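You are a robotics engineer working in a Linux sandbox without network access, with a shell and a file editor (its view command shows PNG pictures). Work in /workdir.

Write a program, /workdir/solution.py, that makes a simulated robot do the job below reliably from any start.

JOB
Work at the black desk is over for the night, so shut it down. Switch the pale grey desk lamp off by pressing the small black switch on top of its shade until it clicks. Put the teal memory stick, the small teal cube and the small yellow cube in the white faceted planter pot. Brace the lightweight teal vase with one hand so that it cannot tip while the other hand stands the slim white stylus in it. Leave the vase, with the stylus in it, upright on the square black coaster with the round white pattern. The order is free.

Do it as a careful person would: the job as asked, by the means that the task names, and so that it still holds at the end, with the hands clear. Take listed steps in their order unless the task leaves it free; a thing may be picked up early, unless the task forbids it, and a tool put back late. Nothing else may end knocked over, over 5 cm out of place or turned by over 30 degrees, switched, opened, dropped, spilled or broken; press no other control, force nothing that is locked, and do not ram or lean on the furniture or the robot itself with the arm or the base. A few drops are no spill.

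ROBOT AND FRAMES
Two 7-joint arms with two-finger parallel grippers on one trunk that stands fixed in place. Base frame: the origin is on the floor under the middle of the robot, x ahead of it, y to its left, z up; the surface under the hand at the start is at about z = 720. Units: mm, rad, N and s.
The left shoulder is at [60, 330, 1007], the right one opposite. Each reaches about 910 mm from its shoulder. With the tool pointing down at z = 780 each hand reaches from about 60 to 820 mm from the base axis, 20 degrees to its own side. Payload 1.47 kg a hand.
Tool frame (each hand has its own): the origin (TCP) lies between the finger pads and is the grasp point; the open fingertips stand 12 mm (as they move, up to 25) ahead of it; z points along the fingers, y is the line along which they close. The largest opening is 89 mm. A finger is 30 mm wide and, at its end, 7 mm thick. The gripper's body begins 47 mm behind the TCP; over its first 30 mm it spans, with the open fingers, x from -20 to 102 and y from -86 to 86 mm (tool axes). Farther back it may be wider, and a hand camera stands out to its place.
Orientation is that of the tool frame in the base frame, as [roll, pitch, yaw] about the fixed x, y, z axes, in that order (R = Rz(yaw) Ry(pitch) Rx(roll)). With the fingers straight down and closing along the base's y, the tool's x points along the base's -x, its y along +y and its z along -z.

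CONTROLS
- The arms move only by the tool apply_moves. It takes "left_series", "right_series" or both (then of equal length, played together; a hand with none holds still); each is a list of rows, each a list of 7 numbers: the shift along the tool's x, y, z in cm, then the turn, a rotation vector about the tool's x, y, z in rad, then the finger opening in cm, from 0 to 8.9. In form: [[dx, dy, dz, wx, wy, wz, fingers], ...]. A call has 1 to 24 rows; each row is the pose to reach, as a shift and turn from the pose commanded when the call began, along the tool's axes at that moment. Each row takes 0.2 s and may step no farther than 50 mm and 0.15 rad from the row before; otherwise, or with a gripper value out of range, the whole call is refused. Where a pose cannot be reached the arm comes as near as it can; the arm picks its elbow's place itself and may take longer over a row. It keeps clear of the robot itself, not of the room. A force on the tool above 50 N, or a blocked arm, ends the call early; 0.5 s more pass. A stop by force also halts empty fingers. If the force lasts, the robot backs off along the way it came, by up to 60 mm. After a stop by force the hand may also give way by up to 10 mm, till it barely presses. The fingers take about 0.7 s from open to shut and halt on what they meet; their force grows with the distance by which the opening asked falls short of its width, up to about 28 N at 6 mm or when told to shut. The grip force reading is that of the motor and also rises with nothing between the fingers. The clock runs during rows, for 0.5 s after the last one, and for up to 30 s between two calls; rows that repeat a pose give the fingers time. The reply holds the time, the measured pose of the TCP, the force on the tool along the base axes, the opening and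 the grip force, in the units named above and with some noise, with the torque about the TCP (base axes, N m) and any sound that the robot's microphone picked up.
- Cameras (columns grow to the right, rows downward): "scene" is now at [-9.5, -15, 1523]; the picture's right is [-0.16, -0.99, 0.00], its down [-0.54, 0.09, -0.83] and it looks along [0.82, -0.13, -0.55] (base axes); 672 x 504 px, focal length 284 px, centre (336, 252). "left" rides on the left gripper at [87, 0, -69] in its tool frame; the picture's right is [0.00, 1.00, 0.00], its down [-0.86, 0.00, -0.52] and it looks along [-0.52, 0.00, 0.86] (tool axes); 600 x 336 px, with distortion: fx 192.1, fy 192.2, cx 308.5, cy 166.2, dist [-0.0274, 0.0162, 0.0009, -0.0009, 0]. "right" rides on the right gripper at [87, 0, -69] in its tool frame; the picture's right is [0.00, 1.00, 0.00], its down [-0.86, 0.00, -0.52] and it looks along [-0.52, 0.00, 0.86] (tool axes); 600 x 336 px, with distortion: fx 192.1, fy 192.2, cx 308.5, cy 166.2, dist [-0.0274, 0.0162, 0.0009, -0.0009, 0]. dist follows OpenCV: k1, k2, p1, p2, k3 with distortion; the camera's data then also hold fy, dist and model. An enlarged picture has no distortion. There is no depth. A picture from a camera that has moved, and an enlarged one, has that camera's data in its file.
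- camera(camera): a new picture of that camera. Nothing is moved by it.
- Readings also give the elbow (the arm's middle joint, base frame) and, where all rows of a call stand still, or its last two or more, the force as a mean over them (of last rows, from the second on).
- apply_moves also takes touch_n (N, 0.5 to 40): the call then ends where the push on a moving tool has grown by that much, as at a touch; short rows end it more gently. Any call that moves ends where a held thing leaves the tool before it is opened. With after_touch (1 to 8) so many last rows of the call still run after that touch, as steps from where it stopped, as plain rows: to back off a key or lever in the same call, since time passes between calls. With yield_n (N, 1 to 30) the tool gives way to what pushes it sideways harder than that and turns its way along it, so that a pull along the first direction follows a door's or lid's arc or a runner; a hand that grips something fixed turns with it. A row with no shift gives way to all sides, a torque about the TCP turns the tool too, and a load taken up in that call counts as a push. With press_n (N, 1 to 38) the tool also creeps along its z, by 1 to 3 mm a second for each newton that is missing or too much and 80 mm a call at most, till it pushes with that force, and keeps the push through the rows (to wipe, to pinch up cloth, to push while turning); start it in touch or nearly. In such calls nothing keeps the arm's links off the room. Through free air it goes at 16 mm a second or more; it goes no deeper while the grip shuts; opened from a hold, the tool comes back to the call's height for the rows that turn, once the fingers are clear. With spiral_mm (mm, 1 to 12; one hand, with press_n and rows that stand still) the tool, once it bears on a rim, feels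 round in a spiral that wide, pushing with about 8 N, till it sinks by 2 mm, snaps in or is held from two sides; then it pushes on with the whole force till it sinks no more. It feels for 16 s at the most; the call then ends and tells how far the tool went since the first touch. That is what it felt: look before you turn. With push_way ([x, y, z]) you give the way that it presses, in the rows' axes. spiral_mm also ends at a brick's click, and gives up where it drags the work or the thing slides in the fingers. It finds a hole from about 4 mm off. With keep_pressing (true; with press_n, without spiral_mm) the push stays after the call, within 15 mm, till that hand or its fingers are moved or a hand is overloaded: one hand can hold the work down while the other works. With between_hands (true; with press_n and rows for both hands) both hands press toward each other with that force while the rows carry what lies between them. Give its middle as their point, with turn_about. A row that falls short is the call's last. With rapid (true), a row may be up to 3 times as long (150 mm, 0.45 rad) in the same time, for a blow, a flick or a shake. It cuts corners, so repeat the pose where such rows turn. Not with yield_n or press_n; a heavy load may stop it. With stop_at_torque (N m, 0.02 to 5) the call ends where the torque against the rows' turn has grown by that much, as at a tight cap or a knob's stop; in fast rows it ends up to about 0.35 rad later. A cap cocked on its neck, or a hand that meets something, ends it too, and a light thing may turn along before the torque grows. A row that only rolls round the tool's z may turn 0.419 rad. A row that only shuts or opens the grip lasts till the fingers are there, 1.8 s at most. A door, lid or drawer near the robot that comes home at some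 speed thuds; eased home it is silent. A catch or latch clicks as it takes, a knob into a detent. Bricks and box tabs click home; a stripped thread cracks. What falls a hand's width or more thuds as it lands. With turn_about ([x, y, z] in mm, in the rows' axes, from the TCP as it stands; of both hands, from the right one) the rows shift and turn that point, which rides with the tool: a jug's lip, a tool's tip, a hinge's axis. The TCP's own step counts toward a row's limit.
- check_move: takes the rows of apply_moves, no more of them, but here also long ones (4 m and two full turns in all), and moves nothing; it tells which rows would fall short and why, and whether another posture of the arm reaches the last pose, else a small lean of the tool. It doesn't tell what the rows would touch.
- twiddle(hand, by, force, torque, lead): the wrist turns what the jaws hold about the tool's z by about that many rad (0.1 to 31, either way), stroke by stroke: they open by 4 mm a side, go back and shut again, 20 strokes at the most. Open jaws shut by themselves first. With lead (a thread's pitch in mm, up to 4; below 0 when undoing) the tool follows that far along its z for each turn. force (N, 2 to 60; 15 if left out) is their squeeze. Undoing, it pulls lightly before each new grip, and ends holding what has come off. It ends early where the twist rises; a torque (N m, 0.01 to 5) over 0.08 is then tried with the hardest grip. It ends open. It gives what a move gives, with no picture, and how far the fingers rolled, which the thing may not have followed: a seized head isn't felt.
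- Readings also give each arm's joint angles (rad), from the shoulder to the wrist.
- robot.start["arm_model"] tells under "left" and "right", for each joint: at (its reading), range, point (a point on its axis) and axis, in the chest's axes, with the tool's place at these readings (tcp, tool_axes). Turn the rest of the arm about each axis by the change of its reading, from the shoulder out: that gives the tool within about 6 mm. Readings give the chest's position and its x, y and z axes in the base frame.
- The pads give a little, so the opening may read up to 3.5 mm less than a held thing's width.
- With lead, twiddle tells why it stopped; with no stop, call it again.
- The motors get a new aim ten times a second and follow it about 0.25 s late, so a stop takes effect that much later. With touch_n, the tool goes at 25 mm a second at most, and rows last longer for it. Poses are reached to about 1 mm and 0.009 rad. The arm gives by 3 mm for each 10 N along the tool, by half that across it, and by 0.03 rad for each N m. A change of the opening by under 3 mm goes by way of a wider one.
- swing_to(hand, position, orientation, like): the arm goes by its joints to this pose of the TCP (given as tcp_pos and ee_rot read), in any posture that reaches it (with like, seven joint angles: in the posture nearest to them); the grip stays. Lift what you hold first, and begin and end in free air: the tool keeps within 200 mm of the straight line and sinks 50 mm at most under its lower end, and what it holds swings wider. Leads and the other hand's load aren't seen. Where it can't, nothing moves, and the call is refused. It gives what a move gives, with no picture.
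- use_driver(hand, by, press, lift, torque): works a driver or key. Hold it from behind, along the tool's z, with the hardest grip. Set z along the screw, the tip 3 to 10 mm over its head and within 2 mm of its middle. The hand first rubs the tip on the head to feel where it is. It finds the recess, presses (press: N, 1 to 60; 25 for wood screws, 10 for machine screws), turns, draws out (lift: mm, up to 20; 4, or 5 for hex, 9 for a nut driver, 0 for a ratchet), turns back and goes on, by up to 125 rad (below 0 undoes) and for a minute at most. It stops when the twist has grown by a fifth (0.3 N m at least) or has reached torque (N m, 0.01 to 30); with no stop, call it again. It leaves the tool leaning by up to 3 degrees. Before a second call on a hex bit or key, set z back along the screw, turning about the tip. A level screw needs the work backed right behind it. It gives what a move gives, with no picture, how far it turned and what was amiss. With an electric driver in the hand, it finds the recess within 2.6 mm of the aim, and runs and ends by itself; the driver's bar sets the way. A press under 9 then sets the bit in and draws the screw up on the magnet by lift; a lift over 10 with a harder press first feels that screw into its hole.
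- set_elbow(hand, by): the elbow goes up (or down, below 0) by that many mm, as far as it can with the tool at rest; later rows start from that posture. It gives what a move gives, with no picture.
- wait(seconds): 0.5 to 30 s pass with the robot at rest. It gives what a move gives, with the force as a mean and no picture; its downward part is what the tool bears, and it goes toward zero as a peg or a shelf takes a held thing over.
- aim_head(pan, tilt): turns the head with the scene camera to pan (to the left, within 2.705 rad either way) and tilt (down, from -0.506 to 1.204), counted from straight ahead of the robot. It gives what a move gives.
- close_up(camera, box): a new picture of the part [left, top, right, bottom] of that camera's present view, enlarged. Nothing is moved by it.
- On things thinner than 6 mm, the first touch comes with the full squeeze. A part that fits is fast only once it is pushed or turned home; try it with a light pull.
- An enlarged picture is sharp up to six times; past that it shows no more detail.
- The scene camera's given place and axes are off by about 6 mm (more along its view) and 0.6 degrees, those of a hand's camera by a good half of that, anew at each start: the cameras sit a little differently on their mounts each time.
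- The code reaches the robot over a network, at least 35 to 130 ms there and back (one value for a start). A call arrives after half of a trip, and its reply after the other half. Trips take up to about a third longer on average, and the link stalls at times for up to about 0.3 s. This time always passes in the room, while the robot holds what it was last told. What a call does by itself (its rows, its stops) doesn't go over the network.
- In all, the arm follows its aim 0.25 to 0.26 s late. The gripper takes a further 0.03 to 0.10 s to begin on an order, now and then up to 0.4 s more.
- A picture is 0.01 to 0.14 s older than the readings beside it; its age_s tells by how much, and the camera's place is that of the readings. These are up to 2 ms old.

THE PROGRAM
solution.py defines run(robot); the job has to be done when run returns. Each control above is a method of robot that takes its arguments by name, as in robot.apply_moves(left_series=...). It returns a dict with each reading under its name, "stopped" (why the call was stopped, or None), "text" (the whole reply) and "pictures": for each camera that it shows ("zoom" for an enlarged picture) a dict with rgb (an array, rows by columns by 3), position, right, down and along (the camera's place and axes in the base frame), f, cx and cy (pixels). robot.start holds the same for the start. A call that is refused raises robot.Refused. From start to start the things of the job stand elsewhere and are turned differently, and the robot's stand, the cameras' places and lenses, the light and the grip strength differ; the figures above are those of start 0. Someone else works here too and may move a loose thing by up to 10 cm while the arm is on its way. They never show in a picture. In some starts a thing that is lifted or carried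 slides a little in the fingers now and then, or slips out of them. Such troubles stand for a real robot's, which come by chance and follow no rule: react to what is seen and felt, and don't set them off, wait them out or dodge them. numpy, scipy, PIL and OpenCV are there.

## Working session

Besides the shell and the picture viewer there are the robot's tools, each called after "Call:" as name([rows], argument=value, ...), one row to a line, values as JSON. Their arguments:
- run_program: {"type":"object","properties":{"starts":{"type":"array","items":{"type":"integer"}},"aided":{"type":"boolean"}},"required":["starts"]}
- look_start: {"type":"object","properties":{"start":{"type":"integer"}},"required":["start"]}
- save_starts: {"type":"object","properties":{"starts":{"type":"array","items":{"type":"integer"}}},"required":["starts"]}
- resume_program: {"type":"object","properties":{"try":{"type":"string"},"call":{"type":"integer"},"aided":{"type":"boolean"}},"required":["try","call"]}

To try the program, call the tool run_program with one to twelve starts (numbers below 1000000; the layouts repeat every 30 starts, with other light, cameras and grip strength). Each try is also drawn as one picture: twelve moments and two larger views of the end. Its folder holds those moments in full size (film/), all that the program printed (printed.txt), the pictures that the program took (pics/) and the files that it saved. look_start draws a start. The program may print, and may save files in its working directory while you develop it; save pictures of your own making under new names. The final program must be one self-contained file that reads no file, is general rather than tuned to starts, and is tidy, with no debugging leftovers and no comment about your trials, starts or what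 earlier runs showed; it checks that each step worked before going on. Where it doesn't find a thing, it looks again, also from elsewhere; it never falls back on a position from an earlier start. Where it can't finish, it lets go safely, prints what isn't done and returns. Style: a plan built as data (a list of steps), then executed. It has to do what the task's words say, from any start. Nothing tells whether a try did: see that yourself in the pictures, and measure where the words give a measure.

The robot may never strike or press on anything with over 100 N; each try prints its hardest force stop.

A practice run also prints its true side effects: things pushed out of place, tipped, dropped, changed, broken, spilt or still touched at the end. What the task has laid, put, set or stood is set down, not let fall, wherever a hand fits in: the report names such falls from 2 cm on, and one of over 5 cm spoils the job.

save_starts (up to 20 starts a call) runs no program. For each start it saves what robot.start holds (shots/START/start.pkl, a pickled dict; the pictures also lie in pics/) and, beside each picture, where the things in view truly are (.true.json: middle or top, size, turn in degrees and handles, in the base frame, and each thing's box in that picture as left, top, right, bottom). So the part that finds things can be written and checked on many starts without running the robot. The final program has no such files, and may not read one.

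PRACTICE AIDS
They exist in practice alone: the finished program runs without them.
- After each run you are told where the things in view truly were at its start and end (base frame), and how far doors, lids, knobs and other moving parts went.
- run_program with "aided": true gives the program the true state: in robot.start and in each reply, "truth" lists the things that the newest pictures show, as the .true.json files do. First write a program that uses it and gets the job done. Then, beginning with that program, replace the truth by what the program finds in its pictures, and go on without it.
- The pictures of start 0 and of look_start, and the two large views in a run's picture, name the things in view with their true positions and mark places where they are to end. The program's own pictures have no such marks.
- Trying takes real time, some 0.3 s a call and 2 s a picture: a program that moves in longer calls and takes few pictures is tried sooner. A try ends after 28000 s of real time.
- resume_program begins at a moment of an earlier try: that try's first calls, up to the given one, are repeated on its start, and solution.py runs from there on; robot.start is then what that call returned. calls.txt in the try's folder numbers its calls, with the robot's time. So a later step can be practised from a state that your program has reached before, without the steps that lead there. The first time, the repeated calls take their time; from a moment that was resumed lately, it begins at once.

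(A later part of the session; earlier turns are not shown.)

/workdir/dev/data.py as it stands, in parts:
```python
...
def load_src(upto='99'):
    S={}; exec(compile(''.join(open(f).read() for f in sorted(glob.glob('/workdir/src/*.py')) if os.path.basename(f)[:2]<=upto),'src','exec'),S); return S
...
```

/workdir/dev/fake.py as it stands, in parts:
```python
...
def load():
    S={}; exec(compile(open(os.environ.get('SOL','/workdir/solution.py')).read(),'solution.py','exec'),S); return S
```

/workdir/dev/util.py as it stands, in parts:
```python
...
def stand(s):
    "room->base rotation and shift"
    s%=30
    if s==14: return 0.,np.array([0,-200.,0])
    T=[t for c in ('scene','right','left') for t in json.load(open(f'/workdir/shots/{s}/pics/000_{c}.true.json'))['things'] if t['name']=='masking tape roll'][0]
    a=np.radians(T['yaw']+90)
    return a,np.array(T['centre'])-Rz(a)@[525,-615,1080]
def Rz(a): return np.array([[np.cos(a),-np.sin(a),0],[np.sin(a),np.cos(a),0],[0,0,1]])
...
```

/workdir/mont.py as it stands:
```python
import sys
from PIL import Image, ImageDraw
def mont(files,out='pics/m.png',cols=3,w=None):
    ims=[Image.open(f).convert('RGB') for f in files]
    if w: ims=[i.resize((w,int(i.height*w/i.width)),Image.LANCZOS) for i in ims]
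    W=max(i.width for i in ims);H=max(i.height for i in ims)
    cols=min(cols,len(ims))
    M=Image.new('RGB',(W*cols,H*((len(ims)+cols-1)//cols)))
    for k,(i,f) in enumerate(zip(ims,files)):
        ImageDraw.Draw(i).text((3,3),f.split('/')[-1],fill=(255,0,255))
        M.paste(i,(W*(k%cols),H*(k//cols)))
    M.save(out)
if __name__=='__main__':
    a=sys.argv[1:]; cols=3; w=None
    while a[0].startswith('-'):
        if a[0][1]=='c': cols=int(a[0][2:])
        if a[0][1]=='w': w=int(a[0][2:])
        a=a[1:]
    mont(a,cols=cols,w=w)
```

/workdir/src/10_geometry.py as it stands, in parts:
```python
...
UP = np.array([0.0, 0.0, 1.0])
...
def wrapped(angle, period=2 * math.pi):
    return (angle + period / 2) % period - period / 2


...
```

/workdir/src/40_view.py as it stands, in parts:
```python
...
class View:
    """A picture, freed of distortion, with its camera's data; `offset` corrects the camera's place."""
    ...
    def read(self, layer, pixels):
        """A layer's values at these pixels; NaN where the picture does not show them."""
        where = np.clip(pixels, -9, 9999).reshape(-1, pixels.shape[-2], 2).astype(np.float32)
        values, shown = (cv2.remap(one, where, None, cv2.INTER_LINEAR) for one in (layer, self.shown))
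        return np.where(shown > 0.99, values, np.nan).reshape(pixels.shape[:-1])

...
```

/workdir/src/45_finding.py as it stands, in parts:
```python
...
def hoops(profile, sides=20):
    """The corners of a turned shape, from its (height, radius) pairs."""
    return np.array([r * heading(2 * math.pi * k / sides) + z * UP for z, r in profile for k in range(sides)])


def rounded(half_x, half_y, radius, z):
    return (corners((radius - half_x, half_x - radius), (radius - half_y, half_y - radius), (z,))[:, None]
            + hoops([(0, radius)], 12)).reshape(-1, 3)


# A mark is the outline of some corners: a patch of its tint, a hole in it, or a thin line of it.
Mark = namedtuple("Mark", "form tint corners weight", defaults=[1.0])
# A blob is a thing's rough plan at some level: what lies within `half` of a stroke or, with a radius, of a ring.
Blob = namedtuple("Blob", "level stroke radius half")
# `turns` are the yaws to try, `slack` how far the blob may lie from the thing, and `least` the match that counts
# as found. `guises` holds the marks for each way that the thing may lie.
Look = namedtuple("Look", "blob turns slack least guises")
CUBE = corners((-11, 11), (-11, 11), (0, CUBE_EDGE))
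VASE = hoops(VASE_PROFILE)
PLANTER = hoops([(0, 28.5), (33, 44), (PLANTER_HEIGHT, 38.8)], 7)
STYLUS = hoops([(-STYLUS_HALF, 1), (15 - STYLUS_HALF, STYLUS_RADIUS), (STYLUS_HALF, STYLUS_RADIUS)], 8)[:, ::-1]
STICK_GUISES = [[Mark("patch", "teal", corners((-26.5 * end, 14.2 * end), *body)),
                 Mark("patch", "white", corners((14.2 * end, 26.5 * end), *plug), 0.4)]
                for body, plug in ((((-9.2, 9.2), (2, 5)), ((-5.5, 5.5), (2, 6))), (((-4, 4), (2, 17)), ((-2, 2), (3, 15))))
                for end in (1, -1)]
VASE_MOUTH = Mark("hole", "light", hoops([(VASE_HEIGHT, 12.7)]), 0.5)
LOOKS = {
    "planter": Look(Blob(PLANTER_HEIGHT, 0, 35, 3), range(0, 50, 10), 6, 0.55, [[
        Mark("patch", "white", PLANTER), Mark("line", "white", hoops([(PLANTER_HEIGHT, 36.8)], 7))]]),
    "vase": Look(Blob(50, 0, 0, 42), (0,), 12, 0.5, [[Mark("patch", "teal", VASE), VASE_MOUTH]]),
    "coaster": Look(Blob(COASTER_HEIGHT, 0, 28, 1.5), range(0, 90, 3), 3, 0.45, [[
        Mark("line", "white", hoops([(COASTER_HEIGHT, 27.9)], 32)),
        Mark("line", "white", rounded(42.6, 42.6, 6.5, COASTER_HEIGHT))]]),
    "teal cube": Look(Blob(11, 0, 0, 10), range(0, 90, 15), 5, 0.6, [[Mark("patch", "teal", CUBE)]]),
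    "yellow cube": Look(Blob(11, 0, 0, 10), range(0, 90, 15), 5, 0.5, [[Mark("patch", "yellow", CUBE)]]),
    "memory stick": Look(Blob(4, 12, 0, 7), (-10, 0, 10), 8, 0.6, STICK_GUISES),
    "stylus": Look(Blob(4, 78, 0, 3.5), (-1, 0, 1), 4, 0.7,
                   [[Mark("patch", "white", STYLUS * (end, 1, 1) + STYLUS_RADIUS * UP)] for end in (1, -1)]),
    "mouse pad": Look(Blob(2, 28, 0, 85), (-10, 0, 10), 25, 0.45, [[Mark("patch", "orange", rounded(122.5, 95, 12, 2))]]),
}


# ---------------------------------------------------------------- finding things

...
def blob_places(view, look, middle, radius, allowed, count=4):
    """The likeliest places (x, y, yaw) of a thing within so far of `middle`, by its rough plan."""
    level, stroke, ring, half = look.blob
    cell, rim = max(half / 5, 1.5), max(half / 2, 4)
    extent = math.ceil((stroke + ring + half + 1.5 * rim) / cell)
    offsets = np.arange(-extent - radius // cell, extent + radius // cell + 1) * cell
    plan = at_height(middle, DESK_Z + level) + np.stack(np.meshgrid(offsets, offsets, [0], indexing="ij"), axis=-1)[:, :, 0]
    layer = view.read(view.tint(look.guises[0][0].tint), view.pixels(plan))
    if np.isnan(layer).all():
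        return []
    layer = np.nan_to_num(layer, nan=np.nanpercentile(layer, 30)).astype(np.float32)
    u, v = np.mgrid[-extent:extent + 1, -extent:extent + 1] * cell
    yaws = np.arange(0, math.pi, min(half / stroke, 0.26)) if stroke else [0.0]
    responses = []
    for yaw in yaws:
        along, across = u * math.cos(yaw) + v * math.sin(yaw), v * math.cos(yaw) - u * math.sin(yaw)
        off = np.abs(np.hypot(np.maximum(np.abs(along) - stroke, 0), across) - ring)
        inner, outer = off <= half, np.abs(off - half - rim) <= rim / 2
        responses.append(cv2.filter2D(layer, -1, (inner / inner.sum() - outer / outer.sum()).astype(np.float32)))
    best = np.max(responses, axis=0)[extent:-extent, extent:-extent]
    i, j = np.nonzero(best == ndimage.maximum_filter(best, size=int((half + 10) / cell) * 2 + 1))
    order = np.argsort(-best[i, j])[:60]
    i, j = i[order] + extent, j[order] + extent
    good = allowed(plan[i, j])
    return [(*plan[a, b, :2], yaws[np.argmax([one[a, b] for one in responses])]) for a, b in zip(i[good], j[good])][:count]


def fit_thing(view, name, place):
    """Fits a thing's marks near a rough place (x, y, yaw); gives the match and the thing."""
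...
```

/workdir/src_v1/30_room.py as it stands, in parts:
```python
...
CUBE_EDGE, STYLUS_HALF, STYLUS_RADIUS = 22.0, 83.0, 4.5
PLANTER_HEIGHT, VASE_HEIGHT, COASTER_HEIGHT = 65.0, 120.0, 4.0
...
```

View /workdir/pics/m1.png

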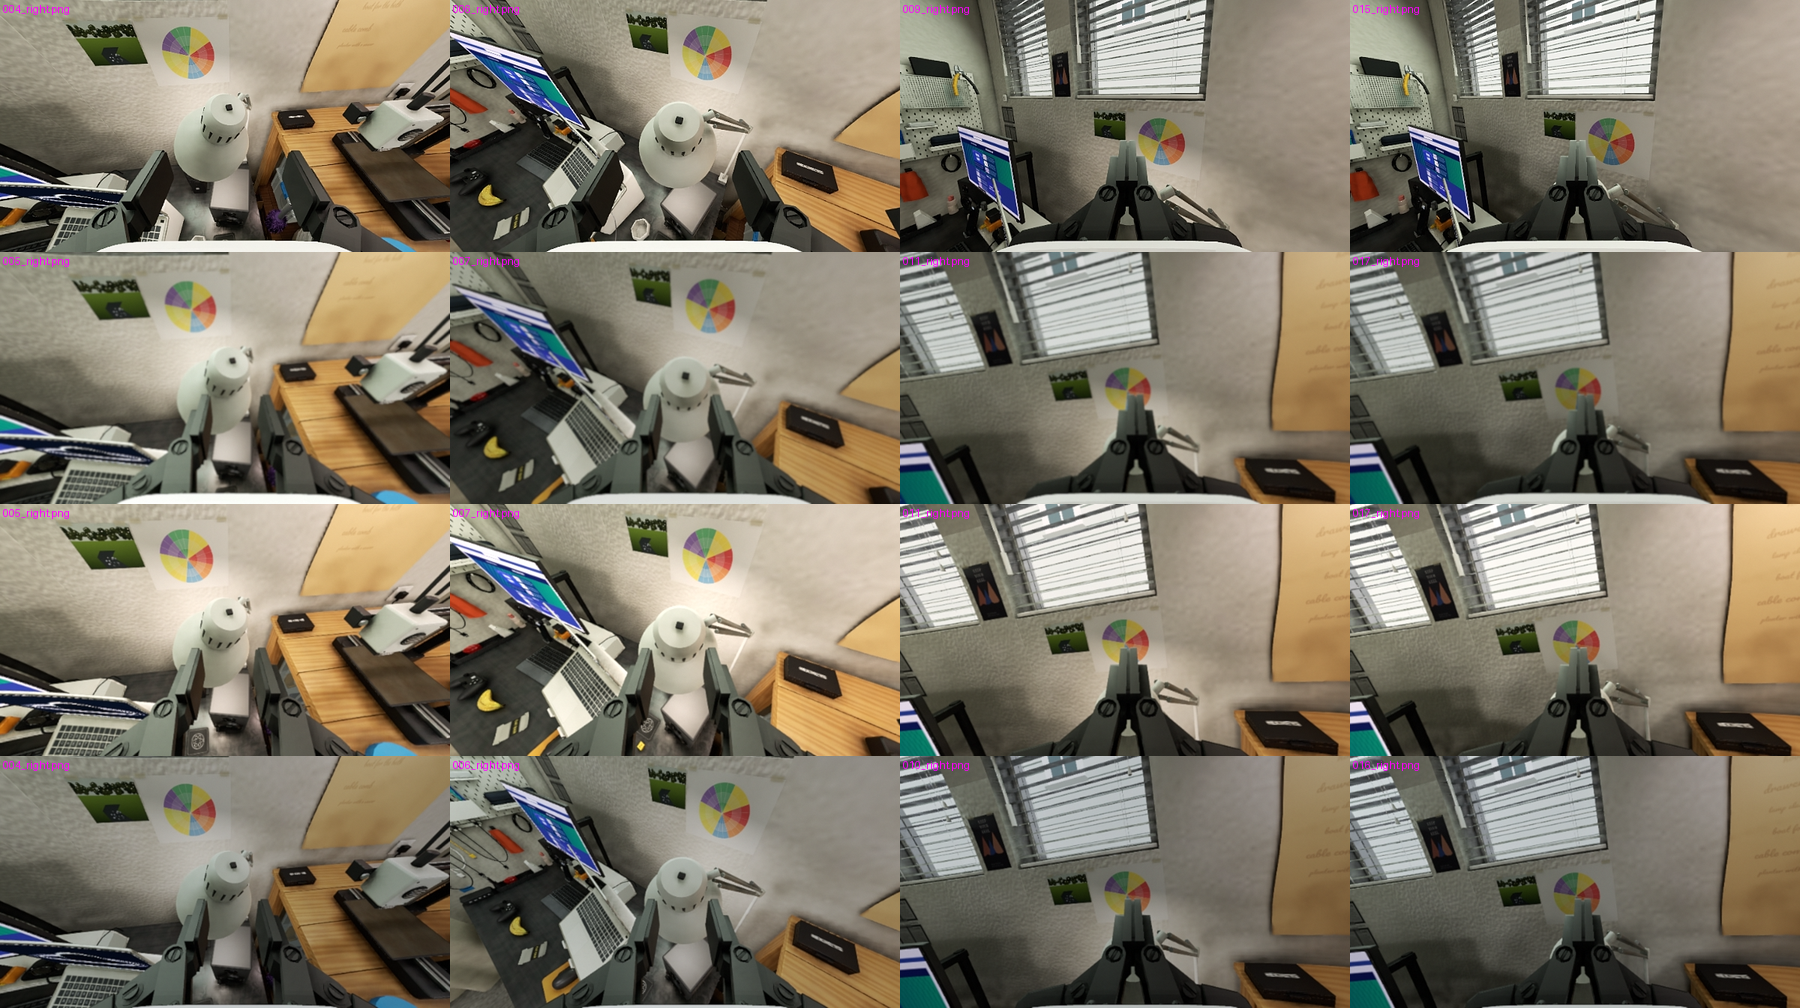

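View /workdir/pics/m2.png

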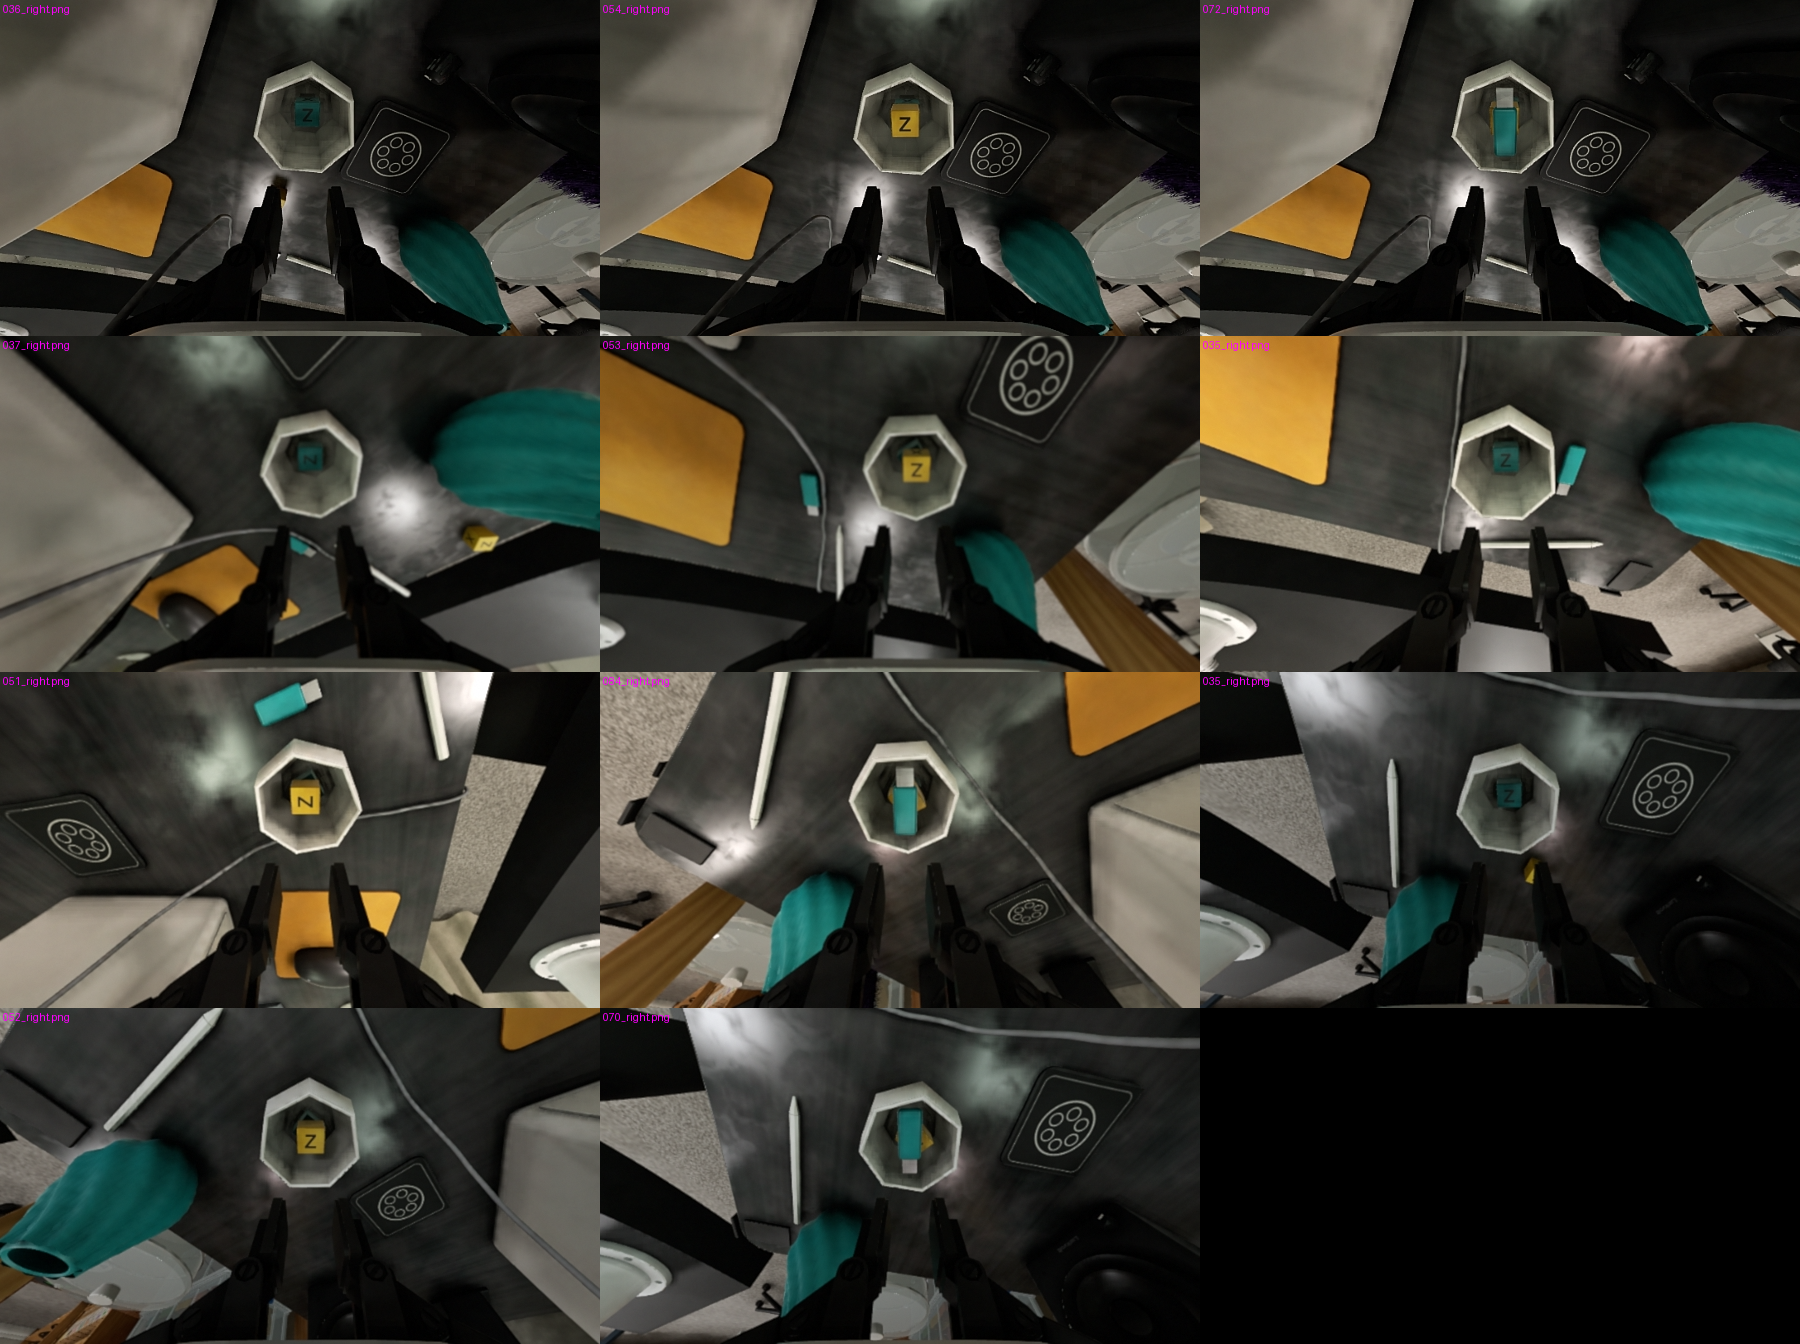

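View /workdir/pics/m3.png

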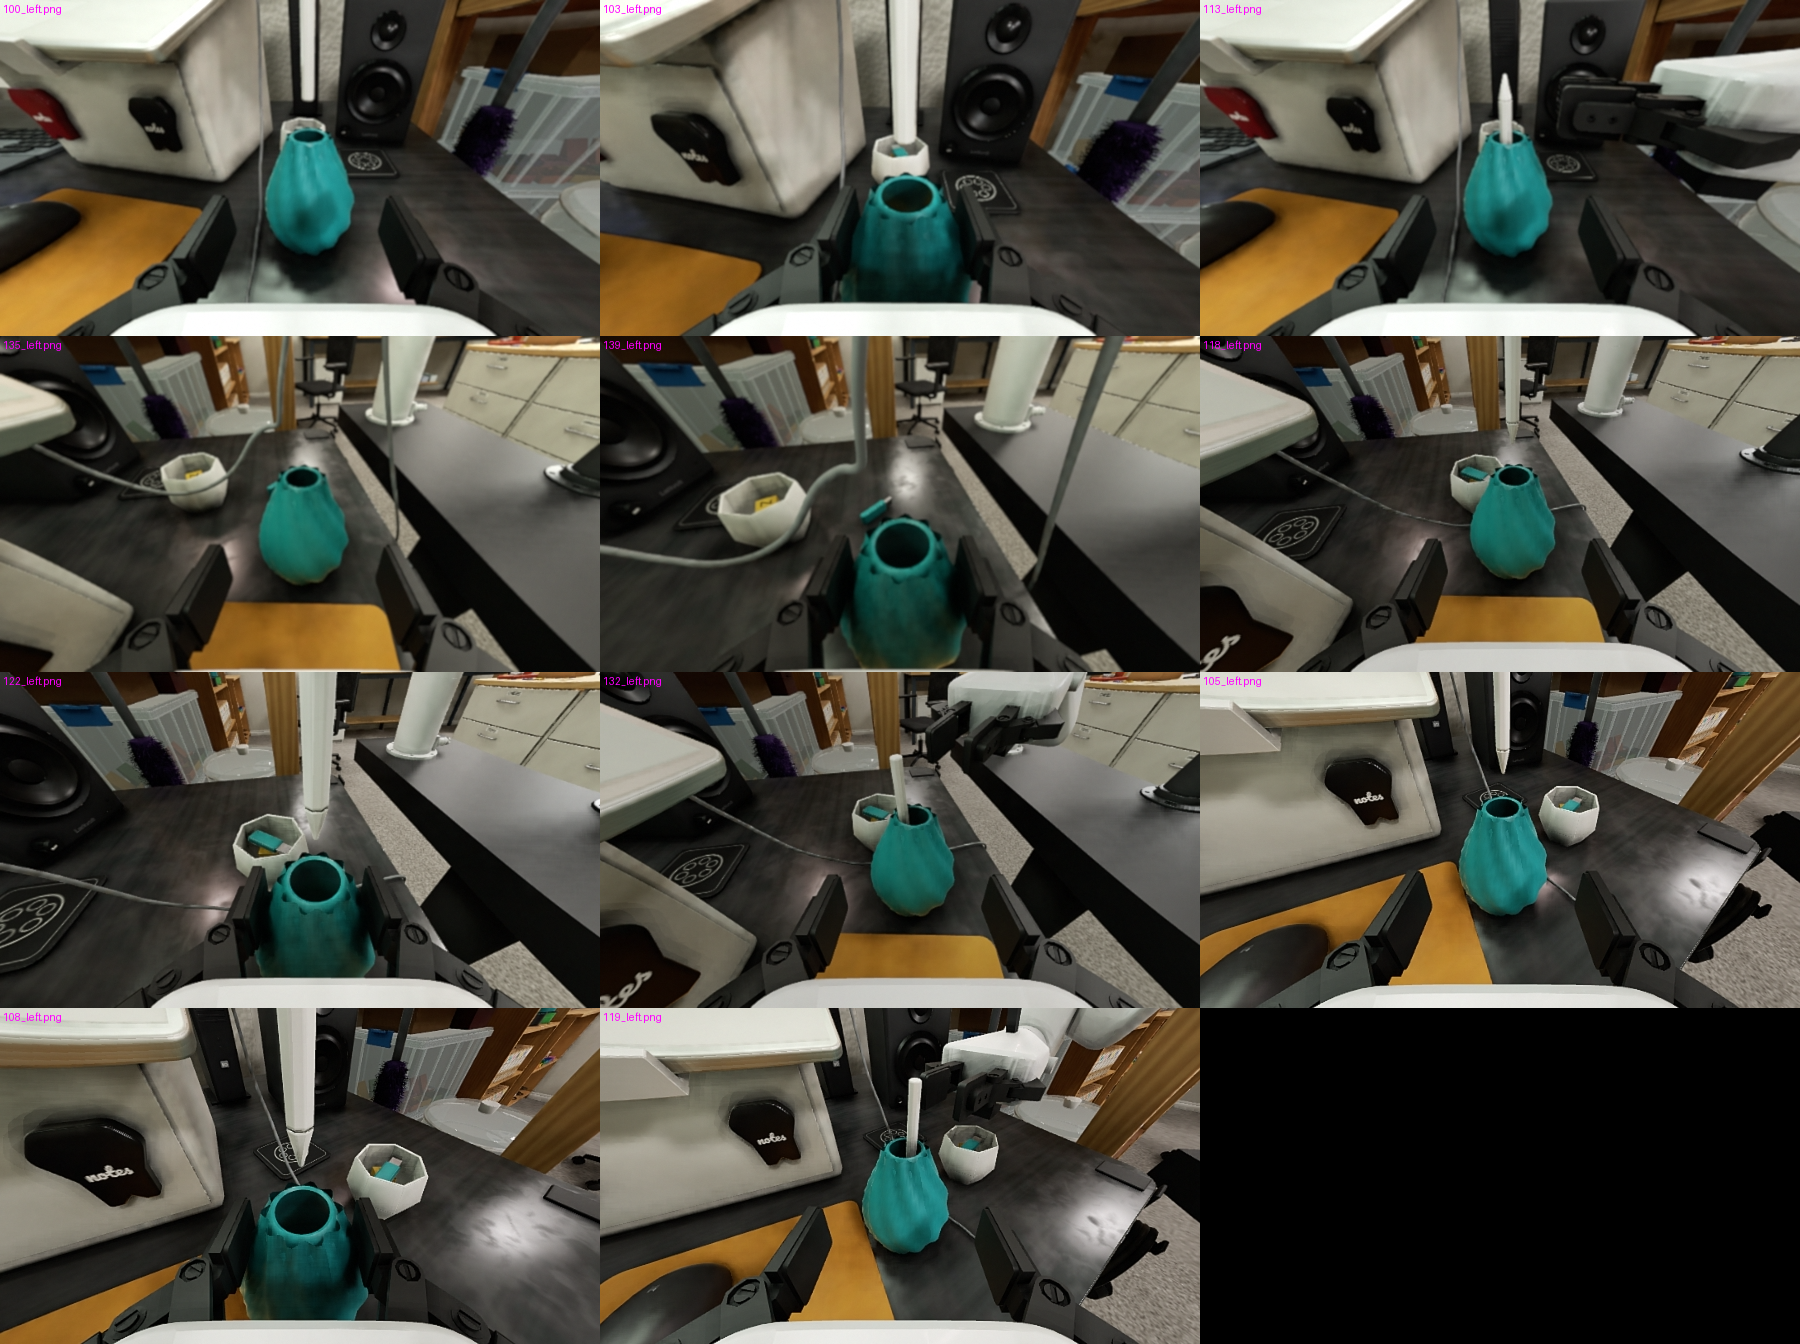

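```bash
cd /workdir && python3 - <<'E'
import re
p='src/45_finding.py'; s=open(p).read()
s=s.replace('''# A blob is a thing's rough plan at some level: what lies within `half` of a stroke or, with a radius, of a ring.
Blob = namedtuple("Blob", "level stroke radius half")
''','''# A blob is a thing's rough plan at some level: what lies within `half` of a figure that reaches so far from its
# middle. off(along, across) is the distance from the figure, and `yaws` are the figure's turns to try (degrees).
Blob = namedtuple("Blob", "level reach half off yaws")
''')
s=s.replace('''

# A mark is the outline''','''

def stroke(level, reach, half):
    yaws = np.arange(0, 180, min(57 * half / reach, 15)) if reach else [0.0]
    return Blob(level, reach, half, lambda along, across: np.hypot(np.maximum(np.abs(along) - reach, 0), across), yaws)


def off_ring(along, across, radius):
    return np.abs(np.hypot(along, across) - radius)


def off_coaster_pattern(along, across):
    return np.minimum(off_ring(along, across, 27.9), np.abs(np.maximum(np.abs(along), np.abs(across)) - 42.6))


# A mark is the outline''')
a=s.index('LOOKS = {'); b=s.index('# ---------------------------------------------------------------- finding things')
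s=s[:a]+'''LOOKS = {
    "planter": Look(Blob(PLANTER_HEIGHT, 35, 3, lambda u, v: off_ring(u, v, 35), [0.0]), range(0, 50, 10), 6, 0.55, [[
        Mark("patch", "white", PLANTER), Mark("line", "white", hoops([(PLANTER_HEIGHT, 36.8)], 7))]]),
    "vase": Look(stroke(50, 0, 42), (0,), 12, 0.5, [[Mark("patch", "teal", VASE), VASE_MOUTH]]),
    "coaster": Look(Blob(COASTER_HEIGHT, 60, 1.5, off_coaster_pattern, range(0, 90, 3)), (-1, 0, 1), 3, 0.45, [[
        Mark("line", "white", hoops([(COASTER_HEIGHT, 27.9)], 32)),
        Mark("line", "white", rounded(42.6, 42.6, 6.5, COASTER_HEIGHT))]]),
    "teal cube": Look(stroke(11, 0, 10), range(0, 90, 15), 5, 0.6, [[Mark("patch", "teal", CUBE)]]),
    "yellow cube": Look(stroke(11, 0, 10), range(0, 90, 15), 5, 0.5, [[Mark("patch", "yellow", CUBE)]]),
    "memory stick": Look(stroke(4, 12, 7), (-10, 0, 10), 8, 0.6, STICK_GUISES),
    "stylus": Look(stroke(4, 78, 3.5), (-1, 0, 1), 4, 0.7,
                   [[Mark("patch", "white", STYLUS * (end, 1, 1) + STYLUS_RADIUS * UP)] for end in (1, -1)]),
    "mouse pad": Look(stroke(2, 28, 85), (-10, 0, 10), 25, 0.45, [[Mark("patch", "orange", rounded(122.5, 95, 12, 2))]]),
}


'''+s[b:]
s=s.replace('''    level, stroke, ring, half = look.blob
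''','''    level, reach, half, off_figure, yaws = look.blob
''').replace('(stroke + ring + half + 1.5 * rim)','(reach + half + 1.5 * rim)')
s=s.replace('''    yaws = np.arange(0, math.pi, min(half / stroke, 0.26)) if stroke else [0.0]
    responses = []
    for yaw in yaws:
        along, across = u * math.cos(yaw) + v * math.sin(yaw), v * math.cos(yaw) - u * math.sin(yaw)
        off = np.abs(np.hypot(np.maximum(np.abs(along) - stroke, 0), across) - ring)
''','''    yaws, responses = np.radians(yaws), []
    for yaw in yaws:
        off = off_figure(u * math.cos(yaw) + v * math.sin(yaw), v * math.cos(yaw) - u * math.sin(yaw))
''')
open(p,'w').write(s)
E
cat > dev/w1.py <<'E'
from data import *
S=load_src('45'); globals().update(S)
E=[]
for s in range(30):
    st=pickle.load(open(f'/workdir/shots/{s}/start.pkl','rb')); v=View(st['pictures']['scene']); t0=time.time()
    fits=[fit_thing(v,'mouse pad',p) for p in blob_places(v,LOOKS['mouse pad'],np.array([450,0,720.]),650,lambda p:np.ones(len(p),bool))]
    fits.sort(key=lambda f:-f[0]); sc,th=fits[0]
    a,t=stand(s); c=Rz(a).T@(th.foot-t); y=np.degrees(wrapped(th.yaw-a+radians(101),np.pi)); E.append([*c[:2],y])
    print(s,[round(f[0],2) for f in fits],c[:2].round(1),round(y,1),np.round(st['head pan, tilt'],2),f'{time.time()-t0:.1f}s')
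print(np.median(E,0),np.std(E,0))
E
python3 -W ignore dev/w1.py; python3 -W ignore dev/v1.py coaster
```

```text
0 [np.float64(0.98), np.float64(0.31), np.float64(0.22), np.float64(0.21)] [458.2 149.7] 0.5 [-0.16  0.58] 0.1s
1 [np.float64(0.42), np.float64(0.27), np.float64(0.26), np.float64(0.22)] [475.4 139.3] 89.2 [-0.02  0.67] 0.2s
2 [np.float64(0.31), np.float64(0.31), np.float64(0.2), np.float64(0.19)] [457.   85.2] -89.3 [-0.04  0.61] 0.2s
3 [np.float64(0.42), np.float64(0.31), np.float64(0.27), np.float64(0.18)] [460.5 136.4] 89.8 [-0.13  0.59] 0.1s
4 [np.float64(0.43), np.float64(0.42), np.float64(0.33), np.float64(0.24)] [ 288.4 -775.3] 11.7 [-0.26  0.59] 0.1s
5 [np.float64(0.94), np.float64(0.3), np.float64(0.22), np.float64(0.22)] [431.4 159.1] 0.2 [-0.49  0.6 ] 0.1s
6 [np.float64(0.44), np.float64(0.38), np.float64(0.33), np.float64(0.29)] [ 238.  -782.9] 42.0 [-0.36  0.6 ] 0.1s
7 [np.float64(0.97), np.float64(0.42), np.float64(0.29), np.float64(0.23)] [447.3 162. ] -0.5 [-0.21  0.61] 0.1s
8 [np.float64(0.98), np.float64(0.38), np.float64(0.25), np.float64(0.22)] [452.7 153.6] 0.4 [-0.01  0.62] 0.1s
9 [np.float64(0.47), np.float64(0.28), np.float64(0.25), np.float64(0.19)] [467.2 141.1] -89.8 [-0.29  0.61] 0.2s
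10 [np.float64(0.41), np.float64(0.37), np.float64(0.31), np.float64(0.21)] [463.3 122.5] 90.0 [-0.33  0.6 ] 0.1s
11 [np.float64(0.98), np.float64(0.26), np.float64(0.23), np.float64(0.17)] [442.6 152. ] -0.6 [-0.07  0.6 ] 0.1s
12 [np.float64(0.91), np.float64(0.3), np.float64(0.29), np.float64(0.22)] [440.8 152.3] -0.7 [-0.44  0.57] 0.2s
13 [np.float64(0.47), np.float64(0.44), np.float64(0.35), np.float64(0.33)] [ 830.1 -794.6] 29.4 [-0.14  0.63] 0.1s
14 [np.float64(0.29), np.float64(0.28), np.float64(0.24), np.float64(0.21)] [ 371.8 -350.6] -32.5 [-0.87  0.63] 0.1s
15 [np.float64(0.43), np.float64(0.27), np.float64(0.26), np.float64(0.24)] [472.7 128. ] 89.9 [-0.44  0.6 ] 0.1s
16 [np.float64(0.28), np.float64(0.26), np.float64(0.26), np.float64(0.22)] [ 838.6 -439.2] -84.7 [0.   0.56] 0.2s
17 [np.float64(0.97), np.float64(0.23), np.float64(0.21), np.float64(0.21)] [446.3 150.3] -0.3 [-0.18  0.61] 0.1s
18 [np.float64(0.42), np.float64(0.31), np.float64(0.25), np.float64(0.16)] [474.4 127.2] 89.4 [-0.48  0.65] 0.2s
19 [np.float64(0.43), np.float64(0.33), np.float64(0.27), np.float64(0.2)] [476.8 113.8] 89.4 [0.1 0.6] 0.2s
20 [np.float64(0.42), np.float64(0.26), np.float64(0.23), np.float64(0.22)] [478.9 114.3] 87.6 [-0.08  0.66] 0.2s
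21 [np.float64(0.37), np.float64(0.3), np.float64(0.26), np.float64(0.23)] [464.5  87.9] -88.7 [-0.15  0.6 ] 0.2s
22 [np.float64(0.44), np.float64(0.3), np.float64(0.28), np.float64(0.2)] [429.9 139.5] 88.5 [-0.58  0.61] 0.1s
23 [np.float64(0.47), np.float64(0.31), np.float64(0.3), np.float64(0.24)] [ 833.2 -811.2] 32.9 [-0.31  0.65] 0.1s
24 [np.float64(0.98), np.float64(0.25), np.float64(0.25), np.float64(0.08)] [445.5 161.6] -0.9 [0.07 0.61] 0.1s
25 [np.float64(0.97), np.float64(0.37), np.float64(0.35), np.float64(0.22)] [448.2 156.7] -0.0 [-0.52  0.64] 0.1s
26 [np.float64(0.4), np.float64(0.27), np.float64(0.19), np.float64(0.18)] [433.6 143. ] 89.0 [-0.42  0.58] 0.2s
27 [np.float64(0.96), np.float64(0.27), np.float64(0.24), np.float64(0.22)] [446.3 152.7] -0.1 [-0.32  0.64] 0.2s
28 [np.float64(0.97), np.float64(0.39), np.float64(0.22), np.float64(0.2)] [447.4 165.1] -0.3 [0.09 0.67] 0.1s
29 [np.float64(0.44), np.float64(0.41), np.float64(0.23), np.float64(0.21)] [456.1 124. ] 89.0 [-0.75  0.54] 0.1s
[4.54437164e+02 1.37859375e+02 4.06214020e-01] [129.45183326 330.4277825   58.51334779]
start0/018_zoom 0.3s coaste 0.98 (13.5,-12.9,1)
start0/123_right 0.3s coaste 0.66 (-0.1,-1.3,0)
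start0/001_zoom 0.3s coaste 0.96 (13.5,-12.9,1)
start31/020_zoom 0.3s coaste 0.94 (-3.0,3.9,-0)
start31/067_zoom 0.3s coaste 0.93 (-3.4,3.2,1)
start31/080_zoom 0.4s coaste 0.93 (-3.0,3.8,-1)
start31/092_zoom 0.5s coaste 0.93 (-3.0,3.8,-1)
start47/018_zoom 0.5s coaste 0.94 (0.6,7.7,-1)
start47/144_right 0.3s coaste 0.05 (17.5,-61.0,-30)
start47/155_zoom 0.3s coaste 0.30 (0.8,7.9,-0)
start47/164_right 0.3s coaste 0.28 (0.8,3.0,-0)
start47/177_zoom 0.3s coaste 0.11 (3.6,54.2,-7)
start59/019_zoom 0.4s coaste 0.96 (-0.2,1.5,-1)
start59/137_zoom 0.5s coaste 0.97 (0.0,1.7,-1)
start59/147_right 0.4s coaste 0.45 (1.5,0.8,0)
start59/160_zoom 0.4s coaste 0.13 (119.8,110.6,-16)
```

```bash
cd /workdir && python3 - <<'E'
p='src/45_finding.py'; s=open(p).read()
a=s.index('def stroke('); b=s.index('def off_ring')
s=s[:a]+'''def slab(level, length, width, half):
    """The blob that lies within `half` of a rectangle with these half sides."""
    off = lambda along, across: np.hypot(np.maximum(np.abs(along) - length, 0), np.maximum(np.abs(across) - width, 0))
    return Blob(level, math.hypot(length, width), half, off, np.arange(0, 180, min(57 * half / length, 15)) if length else [0])


'''+s[b:]
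s=s.replace('stroke(50, 0, 42)','slab(50, 0, 0, 42)').replace('stroke(11, 0, 10)','slab(11, 0, 0, 10)').replace('stroke(4, 12, 7)','slab(4, 12, 0, 7)').replace('stroke(4, 78, 3.5)','slab(4, 78, 0, 3.5)').replace('stroke(2, 28, 85), (-10, 0, 10), 25','slab(2, 102, 75, 20), (-5, 0, 5), 16')
open(p,'w').write(s)
E
sed -i 's/round(f\[0\],2)/round(float(f[0]),2)/' dev/w1.py; python3 -W ignore dev/w1.py; python3 mont.py -c3 -w600 shots/{14,16,29,13,23,2}/pics/000_scene.png
```

```text
0 [0.98, 0.22, 0.21, 0.18] [458.2 149.8] 0.3 [-0.16  0.58] 0.9s
1 [0.96, 0.26, 0.22, 0.12] [455.2 175.2] -0.4 [-0.02  0.67] 1.0s
2 [0.95, 0.33, 0.31, 0.28] [444.8 165.2] 0.1 [-0.04  0.61] 0.8s
3 [0.97, 0.31, 0.26, 0.23] [440.5 173.2] 0.1 [-0.13  0.59] 0.8s
4 [0.96, 0.33, 0.24, 0.24] [451.8 157.8] 0.1 [-0.26  0.59] 0.8s
5 [0.94, 0.33, 0.3, 0.24] [432.  158.2] -0.9 [-0.49  0.6 ] 0.6s
6 [0.98, 0.33, 0.32, 0.23] [436.5 163.8] 0.2 [-0.36  0.6 ] 0.8s
7 [0.97, 0.42, 0.28, 0.23] [447. 162.] -0.3 [-0.21  0.61] 0.8s
8 [0.98, 0.41, 0.27, 0.22] [452.8 153.8] 0.4 [-0.01  0.62] 0.7s
9 [0.95, 0.47, 0.28, 0.27] [450.2 177.5] 0.1 [-0.29  0.61] 1.0s
10 [0.96, 0.35, 0.27, 0.24] [443.5 157.8] 0.1 [-0.33  0.6 ] 0.8s
11 [0.98, 0.3, 0.17, 0.16] [442.5 152. ] -0.5 [-0.07  0.6 ] 0.7s
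12 [0.91, 0.23, 0.22, 0.2] [440.8 152.2] -0.8 [-0.44  0.57] 0.7s
13 [0.98, 0.53, 0.33, 0.22] [451.5 174.2] 0.5 [-0.14  0.63] 0.7s
14 [0.96, 0.36, 0.18, 0.17] [456.8 177. ] -0.5 [-0.87  0.63] 0.9s
15 [0.97, 0.28, 0.26, 0.26] [455.5 163.2] -0.2 [-0.44  0.6 ] 0.8s
16 [0.97, 0.28, 0.26, 0.25] [452.5 159.8] -0.6 [0.   0.56] 0.8s
17 [0.97, 0.28, 0.24, 0.16] [446.5 150.5] -0.3 [-0.18  0.61] 0.8s
18 [0.97, 0.25, 0.25, 0.24] [455.5 162.5] -0.5 [-0.48  0.65] 0.9s
19 [0.96, 0.26, 0.2, 0.2] [457.  150.2] -0.3 [0.1 0.6] 0.8s
20 [0.95, 0.42, 0.31, 0.26] [461.2 152.8] -0.9 [-0.08  0.66] 0.8s
21 [0.92, 0.42, 0.31, 0.17] [453.8 169. ] -1.0 [-0.15  0.6 ] 0.9s
22 [0.91, 0.32, 0.32, 0.17] [459.2 166. ] -0.9 [-0.58  0.61] 0.9s
23 [0.96, 0.37, 0.34, 0.24] [453.2 161.8] 0.1 [-0.31  0.65] 0.9s
24 [0.98, 0.29, 0.26, 0.25] [445.5 161.8] -1.1 [0.07 0.61] 0.8s
25 [0.97, 0.29, 0.26, 0.25] [448.  156.5] 0.0 [-0.52  0.64] 0.8s
26 [0.94, 0.25, 0.19, 0.19] [462.5 170. ] 0.1 [-0.42  0.58] 0.7s
27 [0.96, 0.27, 0.24, 0.17] [446.2 152.8] -0.1 [-0.32  0.64] 0.7s
28 [0.97, 0.41, 0.25, 0.21] [447.5 165.2] -0.2 [0.09 0.67] 0.8s
29 [0.98, 0.37, 0.35, 0.29] [438.9 161.2] -0.1 [-0.75  0.54] 0.7s
[ 4.50875000e+02  1.61750000e+02 -1.80055071e-01] [7.42587913 8.18869448 0.44064   ]
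```

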